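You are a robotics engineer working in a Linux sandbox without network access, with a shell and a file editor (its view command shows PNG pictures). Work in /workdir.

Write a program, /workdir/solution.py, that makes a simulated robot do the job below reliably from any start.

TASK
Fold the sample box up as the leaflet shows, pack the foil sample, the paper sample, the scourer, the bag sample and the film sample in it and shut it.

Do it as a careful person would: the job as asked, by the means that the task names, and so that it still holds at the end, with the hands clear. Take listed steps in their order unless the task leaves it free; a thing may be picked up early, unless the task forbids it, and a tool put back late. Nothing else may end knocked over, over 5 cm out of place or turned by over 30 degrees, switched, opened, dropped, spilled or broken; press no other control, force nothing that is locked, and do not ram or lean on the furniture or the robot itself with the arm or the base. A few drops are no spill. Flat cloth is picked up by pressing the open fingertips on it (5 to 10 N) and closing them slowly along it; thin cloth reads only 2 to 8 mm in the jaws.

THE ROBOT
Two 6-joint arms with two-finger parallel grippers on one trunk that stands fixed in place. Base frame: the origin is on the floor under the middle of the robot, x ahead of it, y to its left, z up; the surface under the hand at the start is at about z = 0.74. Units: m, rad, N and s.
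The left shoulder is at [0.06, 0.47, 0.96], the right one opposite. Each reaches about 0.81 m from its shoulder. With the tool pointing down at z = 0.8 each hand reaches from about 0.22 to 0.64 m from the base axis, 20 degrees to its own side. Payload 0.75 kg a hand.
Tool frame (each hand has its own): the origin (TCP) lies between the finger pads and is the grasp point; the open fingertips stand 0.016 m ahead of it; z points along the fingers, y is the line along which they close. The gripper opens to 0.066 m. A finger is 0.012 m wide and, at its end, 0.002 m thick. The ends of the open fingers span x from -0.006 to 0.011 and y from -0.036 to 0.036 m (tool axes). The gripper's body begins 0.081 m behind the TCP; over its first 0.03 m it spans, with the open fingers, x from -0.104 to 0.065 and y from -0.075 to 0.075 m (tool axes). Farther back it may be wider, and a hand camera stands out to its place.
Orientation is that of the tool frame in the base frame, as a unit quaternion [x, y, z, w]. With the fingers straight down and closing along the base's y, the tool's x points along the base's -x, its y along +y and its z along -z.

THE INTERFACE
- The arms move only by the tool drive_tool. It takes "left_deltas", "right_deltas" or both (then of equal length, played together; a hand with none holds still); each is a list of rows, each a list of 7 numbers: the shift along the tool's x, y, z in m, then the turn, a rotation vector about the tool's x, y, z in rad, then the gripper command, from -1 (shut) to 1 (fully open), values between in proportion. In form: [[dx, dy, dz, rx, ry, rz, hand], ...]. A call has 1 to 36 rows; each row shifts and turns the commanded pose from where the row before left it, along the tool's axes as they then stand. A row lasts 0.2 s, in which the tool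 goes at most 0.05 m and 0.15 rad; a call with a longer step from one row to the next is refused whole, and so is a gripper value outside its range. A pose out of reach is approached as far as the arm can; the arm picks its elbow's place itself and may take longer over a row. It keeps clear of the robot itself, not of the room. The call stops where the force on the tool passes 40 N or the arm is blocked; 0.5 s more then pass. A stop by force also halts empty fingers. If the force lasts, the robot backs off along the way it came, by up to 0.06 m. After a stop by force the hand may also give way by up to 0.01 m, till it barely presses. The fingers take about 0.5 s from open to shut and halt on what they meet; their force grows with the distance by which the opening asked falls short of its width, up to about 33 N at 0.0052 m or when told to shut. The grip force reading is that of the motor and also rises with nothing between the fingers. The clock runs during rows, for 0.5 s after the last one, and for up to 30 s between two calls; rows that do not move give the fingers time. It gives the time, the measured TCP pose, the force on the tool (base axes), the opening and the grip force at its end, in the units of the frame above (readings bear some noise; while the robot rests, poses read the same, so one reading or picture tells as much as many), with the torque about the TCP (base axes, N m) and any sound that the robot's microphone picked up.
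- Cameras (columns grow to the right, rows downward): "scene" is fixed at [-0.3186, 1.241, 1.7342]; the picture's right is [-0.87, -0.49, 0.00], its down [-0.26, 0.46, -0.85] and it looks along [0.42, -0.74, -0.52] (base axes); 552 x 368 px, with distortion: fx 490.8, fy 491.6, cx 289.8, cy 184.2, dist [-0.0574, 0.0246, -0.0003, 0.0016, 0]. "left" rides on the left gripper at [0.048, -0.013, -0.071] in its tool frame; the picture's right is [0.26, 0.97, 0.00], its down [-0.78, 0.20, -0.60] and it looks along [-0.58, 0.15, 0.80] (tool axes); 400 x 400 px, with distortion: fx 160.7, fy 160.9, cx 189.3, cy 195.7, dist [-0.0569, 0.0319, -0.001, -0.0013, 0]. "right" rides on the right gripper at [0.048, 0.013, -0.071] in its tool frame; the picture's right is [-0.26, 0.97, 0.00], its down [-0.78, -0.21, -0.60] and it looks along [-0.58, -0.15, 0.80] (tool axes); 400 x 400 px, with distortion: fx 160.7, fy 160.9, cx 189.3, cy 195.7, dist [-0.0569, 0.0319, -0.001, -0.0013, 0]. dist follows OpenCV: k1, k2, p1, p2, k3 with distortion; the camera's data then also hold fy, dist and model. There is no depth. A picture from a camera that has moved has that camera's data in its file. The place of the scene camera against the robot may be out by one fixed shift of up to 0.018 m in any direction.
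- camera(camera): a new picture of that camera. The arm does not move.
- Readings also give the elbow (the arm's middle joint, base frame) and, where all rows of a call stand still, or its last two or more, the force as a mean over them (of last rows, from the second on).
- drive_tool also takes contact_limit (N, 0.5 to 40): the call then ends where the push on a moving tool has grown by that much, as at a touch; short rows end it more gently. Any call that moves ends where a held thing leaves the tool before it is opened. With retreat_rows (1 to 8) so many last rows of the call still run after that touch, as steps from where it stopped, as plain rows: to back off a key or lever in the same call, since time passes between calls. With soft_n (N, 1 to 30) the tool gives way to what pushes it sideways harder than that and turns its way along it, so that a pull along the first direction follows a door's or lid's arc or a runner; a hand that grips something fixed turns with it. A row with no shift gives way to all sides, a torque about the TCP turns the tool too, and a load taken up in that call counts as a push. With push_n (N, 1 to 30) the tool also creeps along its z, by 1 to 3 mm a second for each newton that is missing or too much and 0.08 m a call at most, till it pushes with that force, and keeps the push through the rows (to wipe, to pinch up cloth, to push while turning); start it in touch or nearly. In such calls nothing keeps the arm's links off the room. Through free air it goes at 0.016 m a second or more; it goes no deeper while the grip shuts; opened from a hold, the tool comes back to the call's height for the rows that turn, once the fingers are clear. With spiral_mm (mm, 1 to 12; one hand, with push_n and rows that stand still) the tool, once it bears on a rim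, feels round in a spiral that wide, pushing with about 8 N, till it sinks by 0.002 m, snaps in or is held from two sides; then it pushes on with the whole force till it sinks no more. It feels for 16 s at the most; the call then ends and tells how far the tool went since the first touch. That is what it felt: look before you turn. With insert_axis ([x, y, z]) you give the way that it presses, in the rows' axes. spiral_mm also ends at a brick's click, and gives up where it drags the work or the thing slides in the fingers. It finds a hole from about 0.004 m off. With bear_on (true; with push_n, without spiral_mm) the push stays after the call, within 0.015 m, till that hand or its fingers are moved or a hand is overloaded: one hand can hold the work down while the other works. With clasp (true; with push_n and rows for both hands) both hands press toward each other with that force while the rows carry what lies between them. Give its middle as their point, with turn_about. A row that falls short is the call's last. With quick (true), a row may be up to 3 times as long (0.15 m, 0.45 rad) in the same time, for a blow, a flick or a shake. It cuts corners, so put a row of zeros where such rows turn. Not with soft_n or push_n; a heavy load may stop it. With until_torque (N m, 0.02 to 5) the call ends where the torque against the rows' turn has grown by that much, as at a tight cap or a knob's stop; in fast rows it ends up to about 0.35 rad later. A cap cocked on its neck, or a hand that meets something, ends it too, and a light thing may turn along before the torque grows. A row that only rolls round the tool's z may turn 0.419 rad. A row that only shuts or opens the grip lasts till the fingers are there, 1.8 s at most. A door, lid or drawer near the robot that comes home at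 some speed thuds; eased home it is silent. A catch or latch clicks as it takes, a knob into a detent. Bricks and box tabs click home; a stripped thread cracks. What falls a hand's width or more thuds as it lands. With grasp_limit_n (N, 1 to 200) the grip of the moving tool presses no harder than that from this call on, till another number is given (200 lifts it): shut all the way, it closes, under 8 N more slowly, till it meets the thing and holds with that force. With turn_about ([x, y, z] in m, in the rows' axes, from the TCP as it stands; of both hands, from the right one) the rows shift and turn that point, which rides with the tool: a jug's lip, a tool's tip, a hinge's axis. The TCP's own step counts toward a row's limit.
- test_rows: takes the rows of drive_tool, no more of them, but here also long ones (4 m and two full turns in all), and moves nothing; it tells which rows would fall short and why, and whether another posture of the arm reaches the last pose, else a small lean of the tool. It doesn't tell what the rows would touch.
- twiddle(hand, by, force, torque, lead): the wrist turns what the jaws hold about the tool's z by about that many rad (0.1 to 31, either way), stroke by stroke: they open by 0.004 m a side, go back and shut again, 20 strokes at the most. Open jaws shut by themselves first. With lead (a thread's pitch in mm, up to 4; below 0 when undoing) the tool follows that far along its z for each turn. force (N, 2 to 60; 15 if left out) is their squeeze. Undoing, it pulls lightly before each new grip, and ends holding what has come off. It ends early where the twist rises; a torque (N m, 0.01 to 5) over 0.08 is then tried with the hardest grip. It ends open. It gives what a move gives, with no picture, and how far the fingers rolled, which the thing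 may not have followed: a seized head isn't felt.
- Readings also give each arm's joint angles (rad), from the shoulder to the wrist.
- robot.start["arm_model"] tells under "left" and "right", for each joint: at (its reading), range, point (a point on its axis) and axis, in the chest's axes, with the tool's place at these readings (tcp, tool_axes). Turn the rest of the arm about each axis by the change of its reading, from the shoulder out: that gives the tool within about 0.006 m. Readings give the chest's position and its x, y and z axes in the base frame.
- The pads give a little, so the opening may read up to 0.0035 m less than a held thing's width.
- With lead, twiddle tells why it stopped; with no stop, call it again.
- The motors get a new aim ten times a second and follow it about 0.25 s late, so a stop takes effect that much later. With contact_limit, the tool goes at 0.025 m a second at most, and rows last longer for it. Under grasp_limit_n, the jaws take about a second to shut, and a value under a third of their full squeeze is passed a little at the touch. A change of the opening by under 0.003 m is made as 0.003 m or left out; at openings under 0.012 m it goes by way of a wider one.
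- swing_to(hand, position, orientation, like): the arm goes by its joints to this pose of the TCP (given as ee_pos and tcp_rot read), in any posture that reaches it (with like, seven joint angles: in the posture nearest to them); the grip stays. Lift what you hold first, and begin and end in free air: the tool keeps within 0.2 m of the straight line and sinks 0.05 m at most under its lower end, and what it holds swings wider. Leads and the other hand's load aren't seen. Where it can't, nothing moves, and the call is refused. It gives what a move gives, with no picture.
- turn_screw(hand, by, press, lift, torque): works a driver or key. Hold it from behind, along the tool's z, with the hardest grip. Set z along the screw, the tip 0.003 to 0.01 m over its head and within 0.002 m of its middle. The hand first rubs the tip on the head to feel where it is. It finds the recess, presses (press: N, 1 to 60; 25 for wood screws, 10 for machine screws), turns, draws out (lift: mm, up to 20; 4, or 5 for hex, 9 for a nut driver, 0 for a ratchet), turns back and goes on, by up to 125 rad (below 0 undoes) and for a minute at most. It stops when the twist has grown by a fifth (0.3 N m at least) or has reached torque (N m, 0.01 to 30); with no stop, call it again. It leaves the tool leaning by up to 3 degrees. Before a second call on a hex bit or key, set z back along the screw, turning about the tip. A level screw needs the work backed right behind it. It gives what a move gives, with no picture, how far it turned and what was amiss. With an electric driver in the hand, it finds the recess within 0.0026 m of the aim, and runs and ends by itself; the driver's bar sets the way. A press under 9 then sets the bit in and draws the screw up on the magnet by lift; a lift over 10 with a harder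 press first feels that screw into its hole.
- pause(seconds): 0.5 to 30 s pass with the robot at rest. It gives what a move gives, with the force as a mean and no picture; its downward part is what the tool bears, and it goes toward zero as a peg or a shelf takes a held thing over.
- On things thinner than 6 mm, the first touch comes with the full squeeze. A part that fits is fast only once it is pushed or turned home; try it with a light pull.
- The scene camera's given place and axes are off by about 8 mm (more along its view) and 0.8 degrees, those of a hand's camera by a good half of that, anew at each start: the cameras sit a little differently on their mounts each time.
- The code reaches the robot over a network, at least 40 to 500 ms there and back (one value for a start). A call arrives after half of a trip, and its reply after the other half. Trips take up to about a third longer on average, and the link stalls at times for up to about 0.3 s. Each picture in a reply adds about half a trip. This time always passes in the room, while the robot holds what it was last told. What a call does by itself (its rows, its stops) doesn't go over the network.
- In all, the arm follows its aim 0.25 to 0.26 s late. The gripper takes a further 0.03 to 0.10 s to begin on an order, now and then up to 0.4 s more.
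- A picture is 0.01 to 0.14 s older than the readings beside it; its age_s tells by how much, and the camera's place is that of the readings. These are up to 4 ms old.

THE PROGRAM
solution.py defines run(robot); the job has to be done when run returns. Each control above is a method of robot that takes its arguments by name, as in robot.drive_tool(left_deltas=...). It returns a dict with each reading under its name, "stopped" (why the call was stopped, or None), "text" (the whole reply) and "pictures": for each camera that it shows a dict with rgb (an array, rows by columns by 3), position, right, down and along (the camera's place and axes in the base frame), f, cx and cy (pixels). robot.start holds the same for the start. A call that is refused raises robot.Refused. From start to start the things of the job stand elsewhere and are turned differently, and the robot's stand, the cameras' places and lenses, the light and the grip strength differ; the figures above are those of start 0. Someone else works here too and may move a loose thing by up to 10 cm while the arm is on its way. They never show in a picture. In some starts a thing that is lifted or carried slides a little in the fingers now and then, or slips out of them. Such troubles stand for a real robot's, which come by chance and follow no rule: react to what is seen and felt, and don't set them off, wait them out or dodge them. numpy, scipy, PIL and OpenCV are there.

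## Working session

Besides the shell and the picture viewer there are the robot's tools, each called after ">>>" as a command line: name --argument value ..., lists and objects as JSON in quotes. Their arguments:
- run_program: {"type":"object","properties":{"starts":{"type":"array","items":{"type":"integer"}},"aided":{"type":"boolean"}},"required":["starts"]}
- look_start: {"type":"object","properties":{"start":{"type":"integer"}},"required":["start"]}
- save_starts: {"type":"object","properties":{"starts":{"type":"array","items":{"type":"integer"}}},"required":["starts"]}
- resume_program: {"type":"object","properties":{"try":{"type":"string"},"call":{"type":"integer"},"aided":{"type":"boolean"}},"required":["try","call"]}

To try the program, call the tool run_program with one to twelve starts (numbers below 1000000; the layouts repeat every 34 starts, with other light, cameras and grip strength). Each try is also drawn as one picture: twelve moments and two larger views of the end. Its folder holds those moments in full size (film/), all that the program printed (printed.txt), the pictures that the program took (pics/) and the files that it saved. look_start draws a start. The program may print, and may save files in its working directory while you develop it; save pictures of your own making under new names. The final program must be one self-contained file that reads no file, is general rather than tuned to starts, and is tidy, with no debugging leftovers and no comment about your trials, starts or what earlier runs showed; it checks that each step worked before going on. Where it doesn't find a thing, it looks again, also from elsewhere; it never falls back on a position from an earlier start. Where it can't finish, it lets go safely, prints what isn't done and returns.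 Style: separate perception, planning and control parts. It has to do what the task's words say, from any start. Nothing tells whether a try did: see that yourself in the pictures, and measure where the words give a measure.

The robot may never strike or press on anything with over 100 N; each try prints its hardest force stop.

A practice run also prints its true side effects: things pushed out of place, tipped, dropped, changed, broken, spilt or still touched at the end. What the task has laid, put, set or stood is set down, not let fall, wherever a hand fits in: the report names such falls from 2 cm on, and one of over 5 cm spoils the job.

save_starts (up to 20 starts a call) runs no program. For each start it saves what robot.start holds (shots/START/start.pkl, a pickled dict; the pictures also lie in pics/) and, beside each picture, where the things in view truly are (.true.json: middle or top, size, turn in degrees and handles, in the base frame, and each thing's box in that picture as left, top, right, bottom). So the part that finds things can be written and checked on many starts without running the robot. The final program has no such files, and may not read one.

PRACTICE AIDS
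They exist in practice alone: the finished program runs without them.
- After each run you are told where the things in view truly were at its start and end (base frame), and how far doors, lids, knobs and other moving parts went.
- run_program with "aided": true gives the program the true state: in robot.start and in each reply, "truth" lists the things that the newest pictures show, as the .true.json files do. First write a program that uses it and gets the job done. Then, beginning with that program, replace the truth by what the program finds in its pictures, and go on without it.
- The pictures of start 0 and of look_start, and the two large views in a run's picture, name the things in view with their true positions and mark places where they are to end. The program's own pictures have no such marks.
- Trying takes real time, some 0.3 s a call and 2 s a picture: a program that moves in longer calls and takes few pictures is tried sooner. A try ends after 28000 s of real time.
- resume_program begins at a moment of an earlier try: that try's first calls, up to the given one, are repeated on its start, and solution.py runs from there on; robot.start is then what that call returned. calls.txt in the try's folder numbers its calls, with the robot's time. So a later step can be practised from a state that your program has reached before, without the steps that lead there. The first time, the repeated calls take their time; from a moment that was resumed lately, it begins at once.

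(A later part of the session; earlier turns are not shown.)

View /workdir/tmp/a.png

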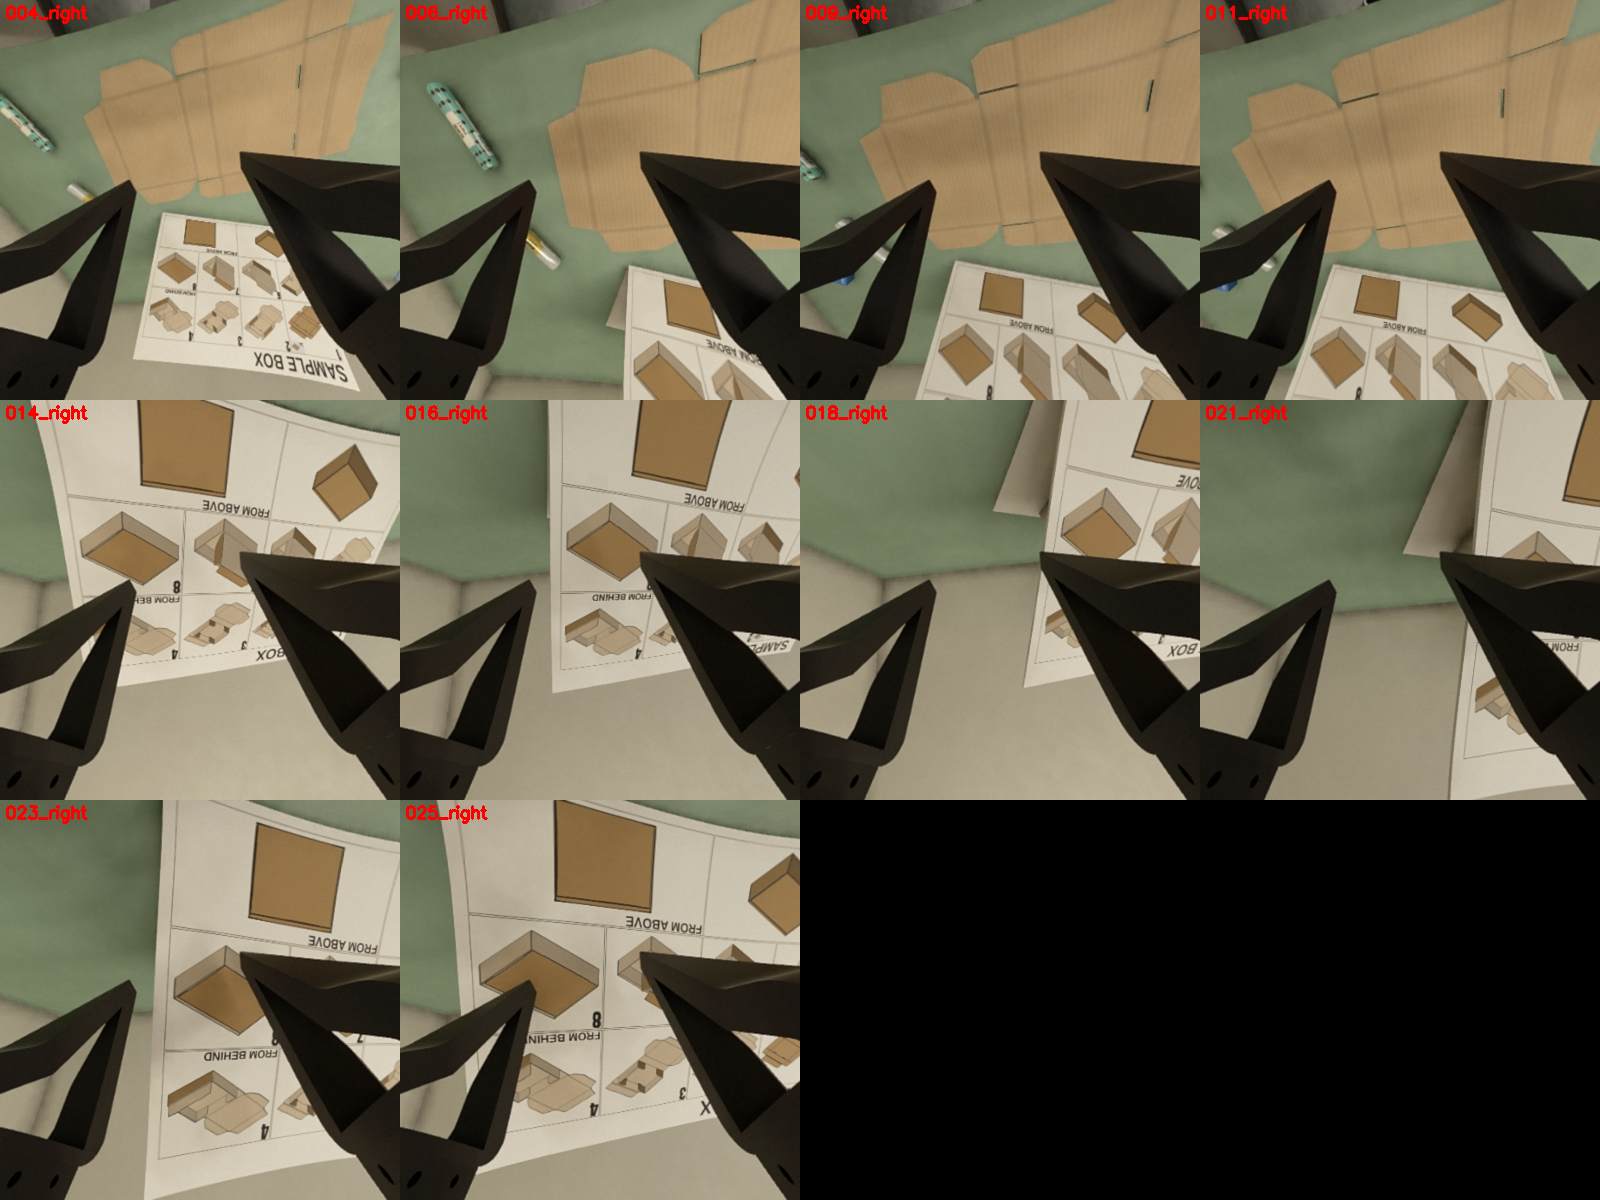

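```bash
cd /workdir; cat > dev/rect.py <<'E'
import cv2,numpy as np,json,pickle,sys
from scipy.spatial.transform import Rotation as Rot
def load(f):
    c=json.load(open(f[:-4]+'.json')); c['rgb']=cv2.imread(f)[:,:,::-1].copy(); return c
def project(c,P,R=None,t=None):
    if R is None: R=np.array([c['right'],c['down'],c['along']]).T; t=np.array(c['position'])
    q=(P-t)@R; z=np.maximum(q[...,2],1e-3); x=q[...,0]/z;y=q[...,1]/z
    k1,k2,p1,p2,k3=c['dist']; r2=x*x+y*y; s=1+k1*r2+k2*r2*r2
    return np.stack([c['f']*(x*s+2*p1*x*y+p2*(r2+2*x*x))+c['cx'],c['fy']*(y*s+p1*(r2+2*y*y)+2*p2*x*y)+c['cy']],-1)
def ortho(c,box,R=None,t=None,res=0.0005,z=0.743,xr=(-0.2,0.2),yr=(-0.39,0.24)):
    X,Y=np.meshgrid(np.arange(xr[1],xr[0],-res),np.arange(yr[1],yr[0],-res),indexing='ij')
    a=np.radians(box[2]); P=np.stack([box[0]+np.cos(a)*X-np.sin(a)*Y,box[1]+np.sin(a)*X+np.cos(a)*Y,0*X+z],-1)
    uv=project(c,P,R,t).astype(np.float32)
    return cv2.remap(c['rgb'],uv[...,0],uv[...,1],cv2.INTER_CUBIC)
if __name__=='__main__':
    out=[]
    for f in ('runs/004_start8/pics/004_right.png','runs/004_start8/pics/011_right.png','runs/003_start8/pics/017_left.png','runs/003_start8/pics/000_left.png'):
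        c=load(f); o=ortho(c,(0.435,0.021,0.7))
        def px(x,y): return (int((0.24-y)/0.0005),int((0.2-x)/0.0005))
        for y in (.089,.1443,.151,-.089,-.144,-.312): cv2.line(o,px(-.109,y),px(.109,y),(255,0,0),1)
        for x in (-.109,.109): cv2.line(o,px(x,-.089),px(x,.089),(255,0,0),1)
        out.append(cv2.resize(o,None,fx=0.7,fy=0.7,interpolation=cv2.INTER_AREA))
    cv2.imwrite('tmp/a.png',np.vstack([np.hstack(out[:2]),np.hstack(out[2:])])[:,:,::-1])
E
python3 dev/rect.py; python3 - <<'E'
import pickle
L=pickle.load(open('/workdir/runs/004_start8/log.pkl','rb'))
print(L[2]['text']); print([t['name'] for t in L[2]['truth']] if isinstance(L[2]['truth'],list) else L[2]['truth'])
print([t for t in L[-1]['truth'] if t['name']=='leaflet'])
E
```

```text
time: 5.4
left_ee_pos: [0.3532, 0.3492, 1.0445]
left_tcp_rot: [-0.002, 1.0, -0.001, -0.01]
left_ft_force: [13.3, -6.0, 5.3]
left_ft_torque: [0.16, 0.24, 0.02]
left_finger_gap: 0.0659
left_grasp_force: 0.0
left_joint angles: [0.384, -0.126, 0.0, 1.766, 0.01, 1.522, 0.387]
left_elbow: [0.0799, 0.4622, 1.265]
right_ee_pos: [0.4264, -0.1292, 1.0341]
right_tcp_rot: [0.001, 0.991, -0.008, -0.134]
right_ft_force: [-13.1, -11.4, -6.0]
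right_ft_torque: [-0.21, 0.12, 0.02]
right_finger_gap: 0.0659
right_grasp_force: 0.1
right_joint angles: [0.686, 0.848, 0.0, 0.339, 0.192, 2.168, 0.777]
right_elbow: [0.2641, -0.3029, 1.114]
right hand out of reach, approached as far as the arm can: row 8 (row 8: joint 5 at its end (1 is at the shoulder); short by 0.011 m and 0.017 rad)
right joints allow a turn about the tool's z of: [2.269, -3.84]
chest position: [0.0001, -0.0001, 0.9599]
chest axes: [[1.0, 0.0, 0.0], [0.0, 1.0, 0.0], [0.0, 0.0, 1.0]]
['sample box', 'foil sample', 'sample box inside', 'paper sample', 'scourer', 'bag sample', 'film sample', 'sample box back wall', 'sample box lid', 'sample box right back ear', 'sample box left back ear', 'sample box right lid wing', 'sample box left lid wing', 'sample box inner wall', 'sample box right side', 'sample box lid flap']
[{'name': 'leaflet', 'centre': [0.782, -0.072, 0.873], 'size': [0.42, 0.193, 0.265], 'yaw': -110.0, 'tilt': 0, 'foot_top_z': [0.74, 1.005]}]
```

View /workdir/tmp/a.png

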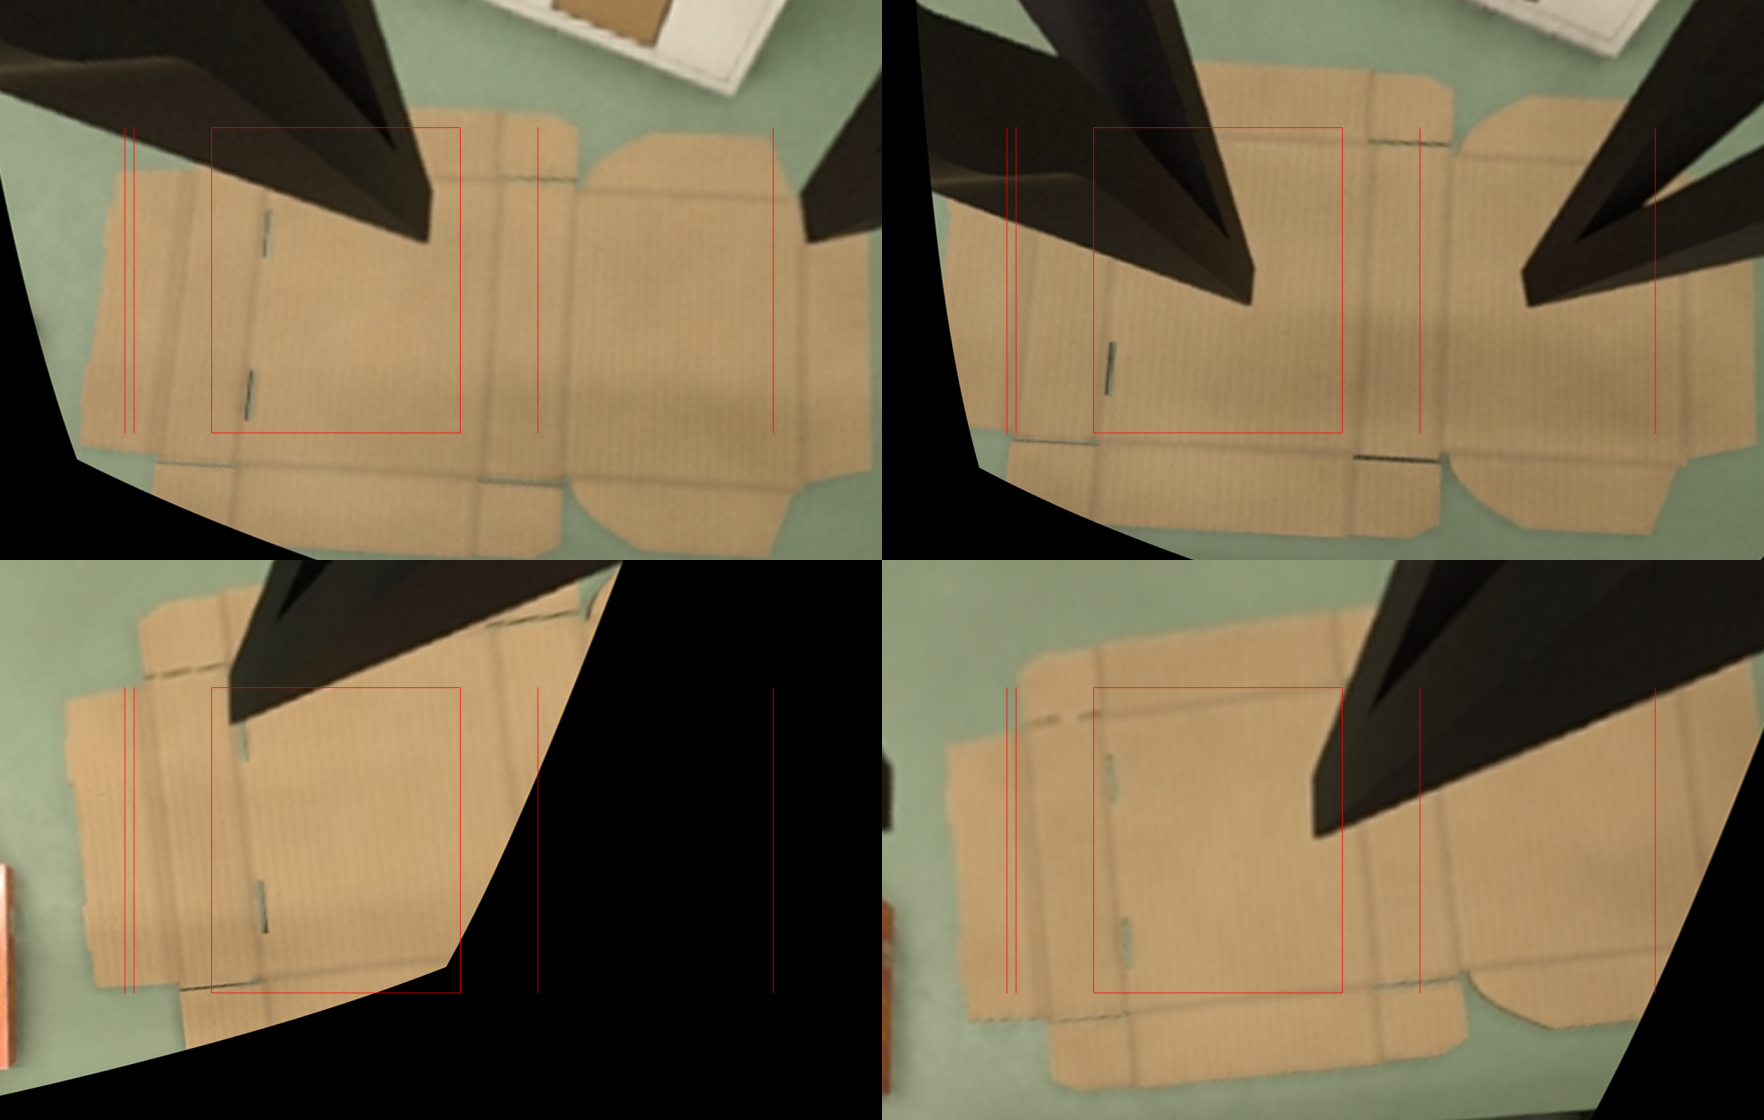

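```bash
cd /workdir; cat > dev/tmpl.py <<'E'
import sys; sys.path.insert(0,'dev')
from rect import *
from scipy.optimize import least_squares
from scipy.ndimage import map_coordinates, gaussian_filter
np.set_printoptions(precision=2,suppress=True,linewidth=200)
def o2w(px,py,box):
    X=0.2-px[1]*0; 
def pnp(c,opts,mpts,box):
    a=np.radians(box[2]); Rb=Rot.from_euler('z',a).as_matrix(); tb=np.array([box[0],box[1],0.743])
    o=np.array(opts,float)/0.7*0.0005
    P=np.c_[0.2-o[:,1],0.24-o[:,0],0*o[:,0]]@Rb.T+tb
    uv=project(c,P); M=np.c_[np.array(mpts)/1000,np.zeros(len(mpts))]@Rb.T+tb
    R0=np.array([c['right'],c['down'],c['along']]).T; t0=np.array(c['position'])
    s=least_squares(lambda x:(project(c,M,Rot.from_rotvec(x[:3]).as_matrix()@R0,t0+x[3:])-uv).ravel(),np.zeros(6))
    print(np.degrees(s.x[:3]),s.x[3:]*1000,s.fun.std())
    return Rot.from_rotvec(s.x[:3]).as_matrix()@R0,t0+s.x[3:]
box=(0.435,0.021,0.7)
c=load('runs/004_start8/pics/011_right.png')
R,t=pnp(c,[(1100-882,444),(1353-882,455),(1369-882,143),(1450-882,153),(1440-882,455),(1679-882,466),(1093-882,526),(1350-882,537),(1372-882,72)],
 [(-109,87),(-109,-87),(109,-87),(104.4,-144),(-104.4,-144),(-104.4,-312),(-164,85.6),(-164,-85.6),(164,-85.6)],box)
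o1=ortho(c,box,R,t)
c=load('runs/003_start8/pics/000_left.png')
R,t=pnp(c,[(1130-882,1013-560),(1374-882,987-560),(1100-882,713-560),(1096-882,648-560),(1135-882,1087-560),(1380-882,1060-560),(1335-882,610-560),(1465-882,970-560)],
 [(-109,87),(-109,-87),(109,87),(164,85.6),(-164,85.6),(-164,-85.6),(164,-85.6),(-104.4,-144)],box)
o2=ortho(c,box,R,t)
for o in (o1,o2):
    for x in range(-200,200,20):
        for y in range(-380,240,20): cv2.circle(o,(int((240-y)*2),int((200-x)*2)),1,(255,0,0) if x%100 or y%100 else (0,0,255),-1 if x%100 or y%100 else 3)
cv2.imwrite('tmp/a.png',np.vstack([o1,o2])[:,:,::-1])
E
python3 dev/tmpl.py
```

```text
[-0.83 -2.66  3.04] [-0.99 17.78 -9.26] 0.6117473959194305
[ 5.13 -1.91 -5.04] [-4.05 -5.44 -3.53] 0.81147651449279
```

View /workdir/tmp/a.png

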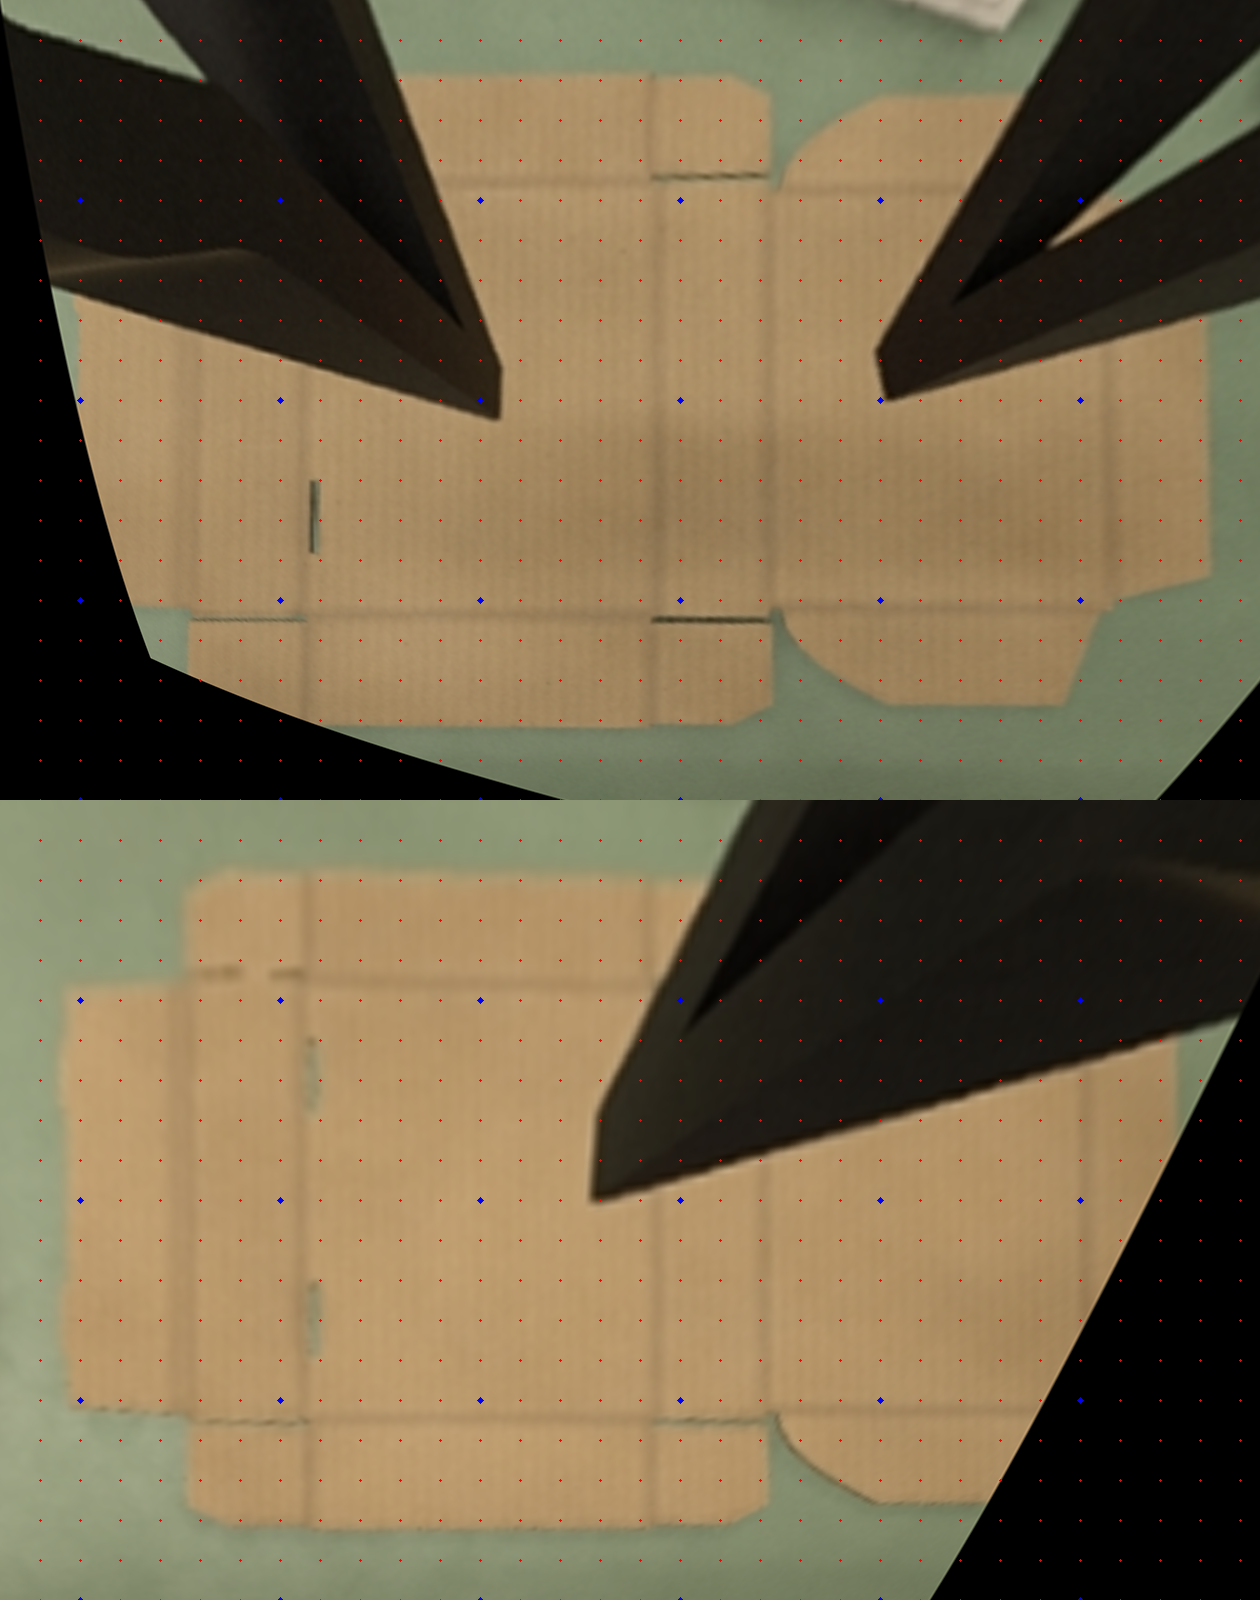

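```bash
cd /workdir; cat > dev/base.py <<'E'
import numpy as np, cv2, pickle, time
from scipy.spatial.transform import Rotation as Rot
from scipy.ndimage import map_coordinates
np.set_printoptions(precision=3,suppress=True,linewidth=200)
TABLE=0.74
def rot(axis,deg):
    a=np.radians(deg); c,s=np.cos(a),np.sin(a)
    if axis=='x': return np.array([[1,0,0],[0,c,-s],[0,s,c]])
    if axis=='y': return np.array([[c,0,s],[0,1,0],[-s,0,c]])
    return np.array([[c,-s,0],[s,c,0],[0,0,1.]])
def expm(w): return cv2.Rodrigues(np.asarray(w,float))[0]
def logm(R): return Rot.from_matrix(R).as_rotvec()
def frame(R=None,p=(0,0,0)):
    T=np.eye(4); T[:3,3]=p
    if R is not None: T[:3,:3]=R
    return T
def inv(T): return frame(T[:3,:3].T,-T[:3,:3].T@T[:3,3])
def apply(T,P): return np.asarray(P)@T[:3,:3].T+T[:3,3]
DOWN=np.diag([-1.,1,-1])
SIGN={'left':-1,'right':1}
SHOULDER={'left':np.array([0.06,0.47,0.96]),'right':np.array([0.06,-0.47,0.96])}
UPPER=np.array([0.05955,0,0.3]); FORE=0.3; HAND=0.1998
LIM=np.array([[-3.054,3.054],[-1.815,1.2217],[0.035,3.106],[-3.054,3.054],[-1.8326,2.199],[-3.054,3.054]])
def _ry(a): c,s=np.cos(a),np.sin(a); return np.array([[c,0,s],[0,1,0],[-s,0,c]])
def _rz(a): c,s=np.cos(a),np.sin(a); return np.array([[c,-s,0],[s,c,0],[0,0,1.]])
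def chain(h,q):
    s=SIGN[h]; R1=_rz(s*q[0]); p0=SHOULDER[h]
    p1=p0+R1@_ry(q[1])@UPPER; R3=R1@_ry(q[1]+q[2]); p2=p1+FORE*R3[:,2]
    R4=R3@_rz(s*q[3]); R=R4@_ry(q[4])@_rz(s*q[5])
    axes=np.array([s*R1[:,2],R1[:,1],R1[:,1],s*R3[:,2],R4[:,1],s*R[:,2]])
    return frame(R,p2+HAND*R[:,2]),np.array([p0,p0,p1,p2,p2,p2]),axes
def fk(h,q): return chain(h,q)[0]
def jac(h,q):
    T,P,A=chain(h,q); return np.vstack([np.cross(A,T[:3,3]-P).T,A.T])
def ik(h,T,near=None):
    s=SIGN[h]; w=T[:3,3]-HAND*T[:3,2]-SHOULDER[h]; d=np.linalg.norm(w); u=np.linalg.norm(UPPER)
    if d>u+FORE-1e-4: return None
    az=np.arctan2(w[1],w[0]); off=np.arctan2(UPPER[0],UPPER[2])
    bend=np.arccos(np.clip((d*d-u*u-FORE**2)/(2*u*FORE),-1,1))
    a1=np.arctan2(np.hypot(w[0],w[1]),w[2])-np.arctan2(FORE*np.sin(bend),u+FORE*np.cos(bend))
    M=(_rz(az)@_ry(a1+bend)).T@T[:3,:3]
    sols=[]
    for k in (1,-1):
        q=np.array([s*az,a1-off,bend+off,s*np.arctan2(k*M[1,2],k*M[0,2]),k*np.arccos(np.clip(M[2,2],-1,1)),s*np.arctan2(k*M[2,1],-k*M[2,0])])
        sols.append(q)
    if near is None: return sols[0]
    return min(sols,key=lambda q:np.abs(q-near).max())
def margin(q): return -1 if q is None else min((q-LIM[:,0]).min(),(LIM[:,1]-q).min())
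def pose(r,h): return frame(Rot.from_quat(r[h+'_tcp_rot']).as_matrix(),r[h+'_ee_pos'])
def joints(r,h): return np.delete(np.array(r[h+'_joint angles']),2)
def rows_to(T0,T1,g,n):
    R=T0[:3,:3]; w=logm(R.T@T1[:3,:3])/n; d=(T1[:3,3]-T0[:3,3])/n; out=[]
    for i in range(n):
        out.append([float(v) for v in np.r_[R.T@d,w,g]]); R=R@expm(w)
    return out
def nrows(T0,T1,step=0.04,turn=0.13):
    return int(max(1,np.ceil(np.linalg.norm(T1[:3,3]-T0[:3,3])/step),np.ceil(np.linalg.norm(logm(T0[:3,:3].T@T1[:3,:3]))/turn)))
def cam_frame(c):
    R=np.array([c['right'],c['down'],c['along']],float).T; U,_,V=np.linalg.svd(R); return frame(U@V,c['position'])
def project(c,q):
    z=np.maximum(q[...,2],1e-3); x=np.clip(q[...,0]/z,-2,2);y=np.clip(q[...,1]/z,-2,2)
    k1,k2,p1,p2,k3=c['dist']; r2=x*x+y*y; s=1+k1*r2+k2*r2*r2+k3*r2**3
    return np.stack([c['f']*(x*s+2*p1*x*y+p2*(r2+2*x*x))+c['cx'],c['fy']*(y*s+p1*(r2+2*y*y)+2*p2*x*y)+c['cy']],-1)
E
cat > tmp/t.py <<'E'
import sys; sys.path.insert(0,'dev')
from base import *
for f in ('003','004'):
  for r in pickle.load(open(f'runs/{f}_start8/log.pkl','rb')):
    if 'left_ee_pos' in r:
        for h in SIGN:
            T=pose(r,h);q=joints(r,h);F=fk(h,q); D=inv(T)@F
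            print(h,D[:3,3]*1000,np.degrees(logm(D[:3,:3])),ik(h,T,q)-q if ik(h,T,q) is not None else None)
        break
d=pickle.load(open('shots/0/start.pkl','rb'))
for i in range(4):
  d=pickle.load(open(f'shots/{i}/start.pkl','rb'))
  for h in SIGN: print(h,(inv(pose(d,h))@cam_frame(d['pictures'][h]))[:3].T.ravel()*1000)
E
python3 tmp/t.py
cat dev/base.py > solution.py; cat >> solution.py <<'E'
def run(robot):
    r=robot.start
    log=[]
    cmd={h:pose(r,h) for h in SIGN}
    last=[r]
    b=[t for t in r['truth'] if t['name']=='sample box'][0]
    c=np.array(b['centre'])
    def go(h,T,g=1):
        n=nrows(cmd[h],T); rows=rows_to(cmd[h],T,g,n)
        for i in range(0,n,36): r=robot.drive_tool(**{h+'_deltas':rows[i:i+36]})
        cmd[h]=T; D=inv(T)@pose(r,h)
        if 'reach' in r['text'] or r['stopped']: cmd[h]=pose(r,h); print(r['text'])
        print('go',h,'err',(pose(r,h)-T)[:3,3]*1000,r['time'])
        last[0]=r; return r
    def cam(h):
        r=robot.camera(camera=h); log.append((h,last[0],r,cmd[h]))
    rng=np.random.default_rng(1)
    park={'left':frame(DOWN,[0.3,0.35,1.05]),'right':frame(DOWN,[0.3,-0.35,1.05])}
    for h,o in (('left','right'),('right','left')):
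        go(o,park[o]); k=0
        while k<22:
            p=c+[rng.uniform(-0.1,0.1),rng.uniform(-0.1,0.1)-SIGN[h]*0.05-0.04,rng.uniform(0.08,0.25)]
            az=np.degrees(np.arctan2(*(p-SHOULDER[h])[1::-1]))
            R=rot('z',az)@rot('y',-rng.uniform(-10,35))@rot('x',rng.uniform(-20,20))@rot('z',rng.uniform(-130,130))@DOWN
            T=frame(R,p); q=ik(h,T)
            if margin(q)<0.2 or q[2]<0.55 or abs(q[3])>1.2 or abs(q[5])>2.2: continue
            C=T@inv(pose(r,h))@cam_frame(r['pictures'][h]); uv=project(r['pictures'][h],apply(inv(C),c))
            if not(100<uv[0]<300 and 40<uv[1]<170): continue
            mid=frame(cmd[h][:3,:3]@expm(logm(cmd[h][:3,:3].T@R)/2),(p+cmd[h][:3,3])/2)
            qm=ik(h,mid)
            if margin(qm)<0.1 or abs(qm[5]-q[5])>1.8: continue
            go(h,T); cam(h); k+=1
    cam('left');cam('scene')
    pickle.dump(log,open('log.pkl','wb'))
E
```

```text
left [ 0.442 -0.165 -0.494] [0.074 0.01  0.101] [-0.001  0.002 -0.002 -0.001  0.001  0.001]
right [-0.222 -0.083 -0.021] [-0.01  -0.062 -0.085] [ 0.     0.    -0.     0.     0.001  0.002]
left [-0.259  0.34  -0.168] [-0.059  0.078 -0.031] [ 0.001 -0.001  0.002  0.    -0.002  0.   ]
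right [ 0.158 -0.207 -0.021] [ 0.025  0.046 -0.085] [ 0.     0.    -0.     0.    -0.001  0.002]
left [ 256.448  966.555   -2.59  -776.238  204.355 -596.401 -575.925  154.957  802.682   47.672  -11.685  -71.341]
right [-255.522  966.801   -2.057 -776.946 -206.61  -594.7   -575.381 -150.36   803.945   47.345   13.008  -71.276]
left [ 258.469  966.019    0.578 -775.239  207.781 -596.517 -576.367  153.733  802.6     48.243  -13.739  -71.286]
right [-255.323  966.855    1.433 -777.161 -204.347 -595.2   -575.179 -153.082  803.576   48.276   12.366  -70.886]
left [ 254.8    966.994    0.512 -776.341  204.879 -596.087 -576.517  151.486  802.92    46.773  -12.484  -71.457]
right [-257.058  966.395    1.281 -774.419 -205.2   -598.472 -578.097 -154.834  801.143   47.544   12.582  -71.151]
left [ 256.163  966.633    0.784 -776.586  206.283 -595.283 -575.582  151.881  803.516   48.144  -11.7    -70.987]
right [-254.902  966.966    1.233 -777.041 -204.076 -595.45  -575.528 -152.739  803.392   47.7     13.268  -70.996]
```

>>> run_program --starts '[8,5]' --aided true

```text
start 8: the program crashed; ended at 140 s after 92 calls; force stops 0; side effects: none; picture: runs/005_start8/film.png
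truly, at the start (base frame, m): sample box middle [0.435, 0.021, 0.741], turned -179.0 degrees; foil sample middle [0.352, 0.297, 0.751], turned -5.0 degrees; sample box inside top [0.435, 0.019, 0.743], turned -179.0 degrees; paper sample middle [0.37, 0.386, 0.751], turned -163.0 degrees; scourer middle [0.618, -0.522, 0.751], turned 153.0 degrees; bag sample middle [0.338, -0.469, 0.753], turned 20.0 degrees; film sample middle [0.549, -0.414, 0.753], turned 32.0 degrees; sample box lid flap middle [0.439, -0.315, 0.741], turned to 0.0 degrees (shut 90.0, open 0.0); sample box lid middle [0.437, -0.208, 0.741], turned to 0.0 degrees (shut 90.0, open 0.0); sample box left lid wing middle [0.563, -0.21, 0.741], turned to 0.0 degrees (shut 90.0, open 0.0); sample box right lid wing middle [0.311, -0.213, 0.741], turned to 0.0 degrees (shut 90.0, open 0.0); sample box right side middle [0.298, 0.019, 0.741], turned to 0.0 degrees (shut 90.0, open 0.0); sample box right front ear middle [0.297, 0.134, 0.741], turned to -0.0 degrees (shut 90.0, open 0.0); sample box back wall middle [0.436, -0.096, 0.741], turned to -0.0 degrees (shut 90.0, open 0.0); sample box front wall middle [0.433, 0.137, 0.741], turned to -0.0 degrees (shut 90.0, open 0.0); sample box right back ear middle [0.3, -0.096, 0.741], turned to 0.0 degrees (shut 90.0, open 0.0)
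truly, at the end (base frame, m): sample box middle [0.435, 0.021, 0.741], turned -179.0 degrees; foil sample middle [0.352, 0.297, 0.751], turned -5.0 degrees; sample box inside top [0.435, 0.019, 0.743], turned -179.0 degrees; paper sample middle [0.37, 0.386, 0.751], turned -163.0 degrees; scourer middle [0.618, -0.522, 0.751], turned 153.0 degrees; bag sample middle [0.338, -0.469, 0.753], turned 20.0 degrees; film sample middle [0.549, -0.414, 0.753], turned 32.0 degrees; sample box back wall middle [0.436, -0.096, 0.741], turned to -0.0 degrees (shut 90.0, open 0.0); sample box lid middle [0.437, -0.208, 0.741], turned to 0.0 degrees (shut 90.0, open 0.0); sample box right back ear middle [0.3, -0.096, 0.741], turned to 0.0 degrees (shut 90.0, open 0.0); sample box left back ear middle [0.573, -0.093, 0.741], turned to 0.0 degrees (shut 90.0, open 0.0); sample box right lid wing middle [0.311, -0.213, 0.741], turned to 0.0 degrees (shut 90.0, open 0.0); sample box right side middle [0.298, 0.019, 0.741], turned to 0.0 degrees (shut 90.0, open 0.0); sample box left lid wing middle [0.563, -0.21, 0.741], turned to 0.0 degrees (shut 90.0, open 0.0); sample box left side middle [0.571, 0.022, 0.741], turned to 0.0 degrees (shut 90.0, open 0.0); sample box lid flap middle [0.439, -0.315, 0.741], turned to 0.0 degrees (shut 90.0, open 0.0)
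truly, parts that move: sample box lid flap turns from 90 (shut) to 0 (open) degrees: 0 at the start, 0 to 0 on the way, 0 at the end; sample box lid turns from 90 (shut) to 0 (open) degrees: 0 at the start, 0 to 0 on the way, 0 at the end; sample box left lid wing turns from 90 (shut) to 0 (open) degrees: 0 at the start, 0 to 0 on the way, 0 at the end; sample box right lid wing turns from 90 (shut) to 0 (open) degrees: 0 at the start, 0 to 0 on the way, 0 at the end; sample box right side turns from 90 (shut) to 0 (open) degrees: 0 at the start, 0 to 0 on the way, 0 at the end; sample box right front ear turns from 90 (shut) to 0 (open) degrees: -0 at the start, -0 to -0 on the way, -0 at the end; sample box back wall turns from 90 (shut) to 0 (open) degrees: -0 at the start, -0 to -0 on the way, -0 at the end; sample box front wall turns from 90 (shut) to 0 (open) degrees: -0 at the start, -0 to -0 on the way, -0 at the end
go right err [ 3.7  1.1 -0.2] 1.5
go left err [ 1.136 -4.093 10.293] 4.2
go left err [0.554 1.214 4.657] 6.2
go left err [1.781 1.682 3.913] 10.3
go left err [-0.084 -1.525 -8.859] 12.6
go left err [-2.544  1.934  1.541] 16.1
go left err [1.316 0.968 5.728] 18.1
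go left err [-3.804  1.063  2.799] 20.1
go left err [-1.126 -0.771  4.796] 23.0
go left err [ -0.113   0.683 -14.351] 24.7
go left err [0.101 1.939 4.957] 26.8
go left err [-2.644 -0.158  2.922] 29.2
go left err [ 0.376 -0.401  3.851] 32.5
go left err [-1.842 -1.273 -8.602] 34.6
go left err [0.129 1.639 5.02 ] 39.3
go left err [0.879 1.147 4.09 ] 41.5
go left err [0.134 0.957 4.039] 44.4
go left err [ -0.536  -2.046 -14.563] 46.1
go left err [-4.744 -0.581 -3.295] 48.5
go left err [0.573 1.836 3.94 ] 52.4
go left err [-0.957 -0.672  3.674] 55.4
go left err [ 2.451 -0.899  8.219] 58.8
go left err [-1.433 -1.316 -9.834] 61.6
go left err [-2.  -0.8 -8.6] 65.7
go right err [-0.877 -6.141  0.829] 68.5
go right err [-1.819 -0.635  1.809] 73.8
go right err [3.775 1.514 4.096] 75.9
go right err [ 0.319 -2.17   1.837] 79.3
go right err [ 2.777 -0.594  6.417] 85.2
go right err [-1.247  0.046  1.367] 88.3
go right err [ 1.557 -1.299 -9.487] 92.8
go right err [-0.888 -2.887  1.809] 97.2
go right err [ 1.655 -1.981  2.235] 99.3
go right err [-1.75  -1.201  0.298] 102.2
go right err [  2.083  -0.645 -13.222] 104.2
go right err [-3.611 -0.308 -1.141] 106.1
go right err [ 1.283 -3.307  0.567] 108.6
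go right err [ 0.466  0.601 -7.265] 113.5
go right err [-2.188 -1.266  0.706] 117.3
go right err [ 2.161 -0.863  6.015] 121.2
go right err [ 1.852 -1.092 -5.859] 123.4
go right err [-0.18  -1.771  0.965] 125.3
go right err [ -2.202  -0.068 -21.053] 127.5
go right err [  1.912   2.315 -14.121] 129.6
go right err [-0.879 -1.894  2.21 ] 134.9
go right err [-1.939 -0.621  2.484] 138.4
Traceback (most recent call last):
  File "solution.py", line 96, in run
    cam('left');cam('scene')
                ~~~^^^^^^^^^
  File "solution.py", line 79, in cam
    r=robot.camera(camera=h); log.append((h,last[0],r,cmd[h]))
                                                      ~~~^^^
KeyError: 'scene'

start 5: the program crashed; ended at 153 s after 92 calls; force stops 0; side effects: none; picture: runs/005_start5/film.png
truly, at the start (base frame, m): sample box middle [0.42, 0.037, 0.741], turned 172.0 degrees; foil sample middle [0.319, 0.341, 0.751], turned -172.0 degrees; sample box inside top [0.42, 0.036, 0.743], turned 172.0 degrees; paper sample middle [0.504, 0.359, 0.751], turned 148.0 degrees; scourer middle [0.405, -0.513, 0.751], turned 54.0 degrees; bag sample middle [0.277, -0.415, 0.753], turned -35.0 degrees; film sample middle [0.542, -0.348, 0.753], turned 24.0 degrees; sample box right side middle [0.285, 0.057, 0.741], turned to 0.0 degrees (shut 90.0, open 0.0); sample box right front ear middle [0.302, 0.171, 0.741], turned to -0.0 degrees (shut 90.0, open 0.0); sample box front wall middle [0.437, 0.153, 0.741], turned to -0.0 degrees (shut 90.0, open 0.0); sample box right back ear middle [0.268, -0.057, 0.741], turned to 0.0 degrees (shut 90.0, open 0.0); sample box wall top middle [0.441, 0.183, 0.741], turned to -0.0 degrees (shut 90.0, open 0.0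); sample box back wall middle [0.403, -0.078, 0.741], turned to -0.0 degrees (shut 90.0, open 0.0); sample box inner wall middle [0.446, 0.213, 0.741], turned to -0.0 degrees (shut 90.0, open 0.0); sample box left side middle [0.555, 0.017, 0.741], turned to 0.0 degrees (shut 90.0, open 0.0); sample box lid flap middle [0.371, -0.294, 0.741], turned to 0.0 degrees (shut 90.0, open 0.0)
truly, at the end (base frame, m): sample box middle [0.42, 0.037, 0.741], turned 172.0 degrees; foil sample middle [0.319, 0.341, 0.751], turned -172.0 degrees; sample box inside top [0.42, 0.036, 0.743], turned 172.0 degrees; paper sample middle [0.504, 0.359, 0.751], turned 148.0 degrees; scourer middle [0.405, -0.513, 0.751], turned 54.0 degrees; bag sample middle [0.277, -0.415, 0.753], turned -35.0 degrees; film sample middle [0.542, -0.348, 0.753], turned 24.0 degrees; sample box back wall middle [0.403, -0.078, 0.741], turned to -0.0 degrees (shut 90.0, open 0.0); sample box left back ear middle [0.538, -0.096, 0.741], turned to 0.0 degrees (shut 90.0, open 0.0); sample box left side middle [0.555, 0.017, 0.741], turned to 0.0 degrees (shut 90.0, open 0.0); sample box lid middle [0.386, -0.188, 0.741], turned to 0.0 degrees (shut 90.0, open 0.0); sample box left lid wing middle [0.511, -0.21, 0.741], turned to 0.0 degrees (shut 90.0, open 0.0); leaflet middle [0.714, -0.039, 0.873], turned -89.0 degrees; sample box right back ear middle [0.268, -0.057, 0.741], turned to 0.0 degrees (shut 90.0, open 0.0); sample box front wall middle [0.437, 0.153, 0.741], turned to -0.0 degrees (shut 90.0, open 0.0); sample box right side middle [0.285, 0.057, 0.741], turned to 0.0 degrees (shut 90.0, open 0.0)
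truly, parts that move: sample box right side turns from 90 (shut) to 0 (open) degrees: 0 at the start, 0 to 0 on the way, 0 at the end; sample box right front ear turns from 90 (shut) to 0 (open) degrees: -0 at the start, -0 to -0 on the way, -0 at the end; sample box front wall turns from 90 (shut) to 0 (open) degrees: -0 at the start, -0 to -0 on the way, -0 at the end; sample box right back ear turns from 90 (shut) to 0 (open) degrees: 0 at the start, 0 to 0 on the way, 0 at the end; sample box wall top turns from 90 (shut) to 0 (open) degrees: -0 at the start, -0 to -0 on the way, -0 at the end; sample box back wall turns from 90 (shut) to 0 (open) degrees: -0 at the start, -0 to -0 on the way, -0 at the end; sample box inner wall turns from 90 (shut) to 0 (open) degrees: -0 at the start, -0 to -0 on the way, -0 at the end; sample box left side turns from 90 (shut) to 0 (open) degrees: 0 at the start, 0 to 0 on the way, 0 at the end
432, 0.874]
left_tcp_rot: [0.949, -0.201, 0.047, 0.237]
left_ft_force: [-10.6, 10.2, -0.2]
left_ft_torque: [-0.17, -0.39, 0.14]
left_finger_gap: 0.066
left_grasp_force: 0.1
left_joint angles: [0.803, 0.513, 0.0, 1.552, 0.489, 0.78, -3.058]
left_elbow: [0.1981, 0.3271, 1.1919]
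left hand out of reach, approached as far as the arm can: row 6 (row 6: joint 6 at its end (1 is at the shoulder); short by 0.008 m and 0.105 rad)
right_ee_pos: [0.2995, -0.3508, 1.0487]
right_tcp_rot: [-0.002, 1.0, 0.001, -0.002]
right_ft_force: [2.5, 1.0, 0.1]
right_ft_torque: [0.0, 0.04, 0.03]
right_finger_gap: 0.066
right_grasp_force: 0.1
right_joint angles: [0.459, -0.3, 0.0, 1.923, 0.003, 1.52, 0.456]
right_elbow: [0.032, -0.4839, 1.2641]
left joints allow a turn about the tool's z of: [0.0, -6.109]
chest position: [-0.0, -0.0, 0.9601]
chest axes: [[1.0, 0.0, 0.0], [0.0, 1.0, 0.0], [0.0, 0.0, 1.0]]
go left err [-73.461 -42.372  25.164] 59.6
go left err [ -1.144  -1.681 -13.995] 63.1
go left err [0.973 2.036 0.14 ] 67.5
go left err [ 5.2 -2.6 -5.4] 70.7
go right err [-1.964 -4.504  2.021] 73.6
go right err [ 0.043 -0.872  2.274] 77.3
go right err [  0.367  -2.416 -14.634] 82.6
go right err [ -0.377   0.259 -13.571] 86.1
go right err [-2.519 -0.235  1.809] 91.7
go right err [2.275 0.714 5.296] 94.1
go right err [ 0.519 -1.97   2.037] 97.7
go right err [ 1.377 -0.094  6.017] 104.0
go right err [-1.947  1.946  2.667] 107.4
go right err [ 1.157 -0.599 -9.387] 112.3
go right err [-0.888 -2.487  3.309] 117.0
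go right err [ 1.555 -1.581  2.035] 119.2
go right err [-2.05  -1.601  1.298] 122.5
go right err [ -0.117  -1.945 -12.822] 124.9
go right err [-2.911 -0.208  2.459] 127.1
go right err [ 1.283 -1.407  1.767] 130.0
go right err [-0.634  0.501 -9.865] 135.0
go right err [-1.488  0.134  2.406] 139.2
go right err [ 1.261 -0.663  5.315] 143.4
go right err [ 0.852 -0.892 -5.259] 145.9
go right err [-0.28  -0.871  1.165] 148.4
go right err [ -1.602   1.032 -22.653] 151.1
Traceback (most recent call last):
  File "solution.py", line 96, in run
    cam('left');cam('scene')
                ~~~^^^^^^^^^
  File "solution.py", line 79, in cam
    r=robot.camera(camera=h); log.append((h,last[0],r,cmd[h]))
                                                      ~~~^^^
KeyError: 'scene'
```

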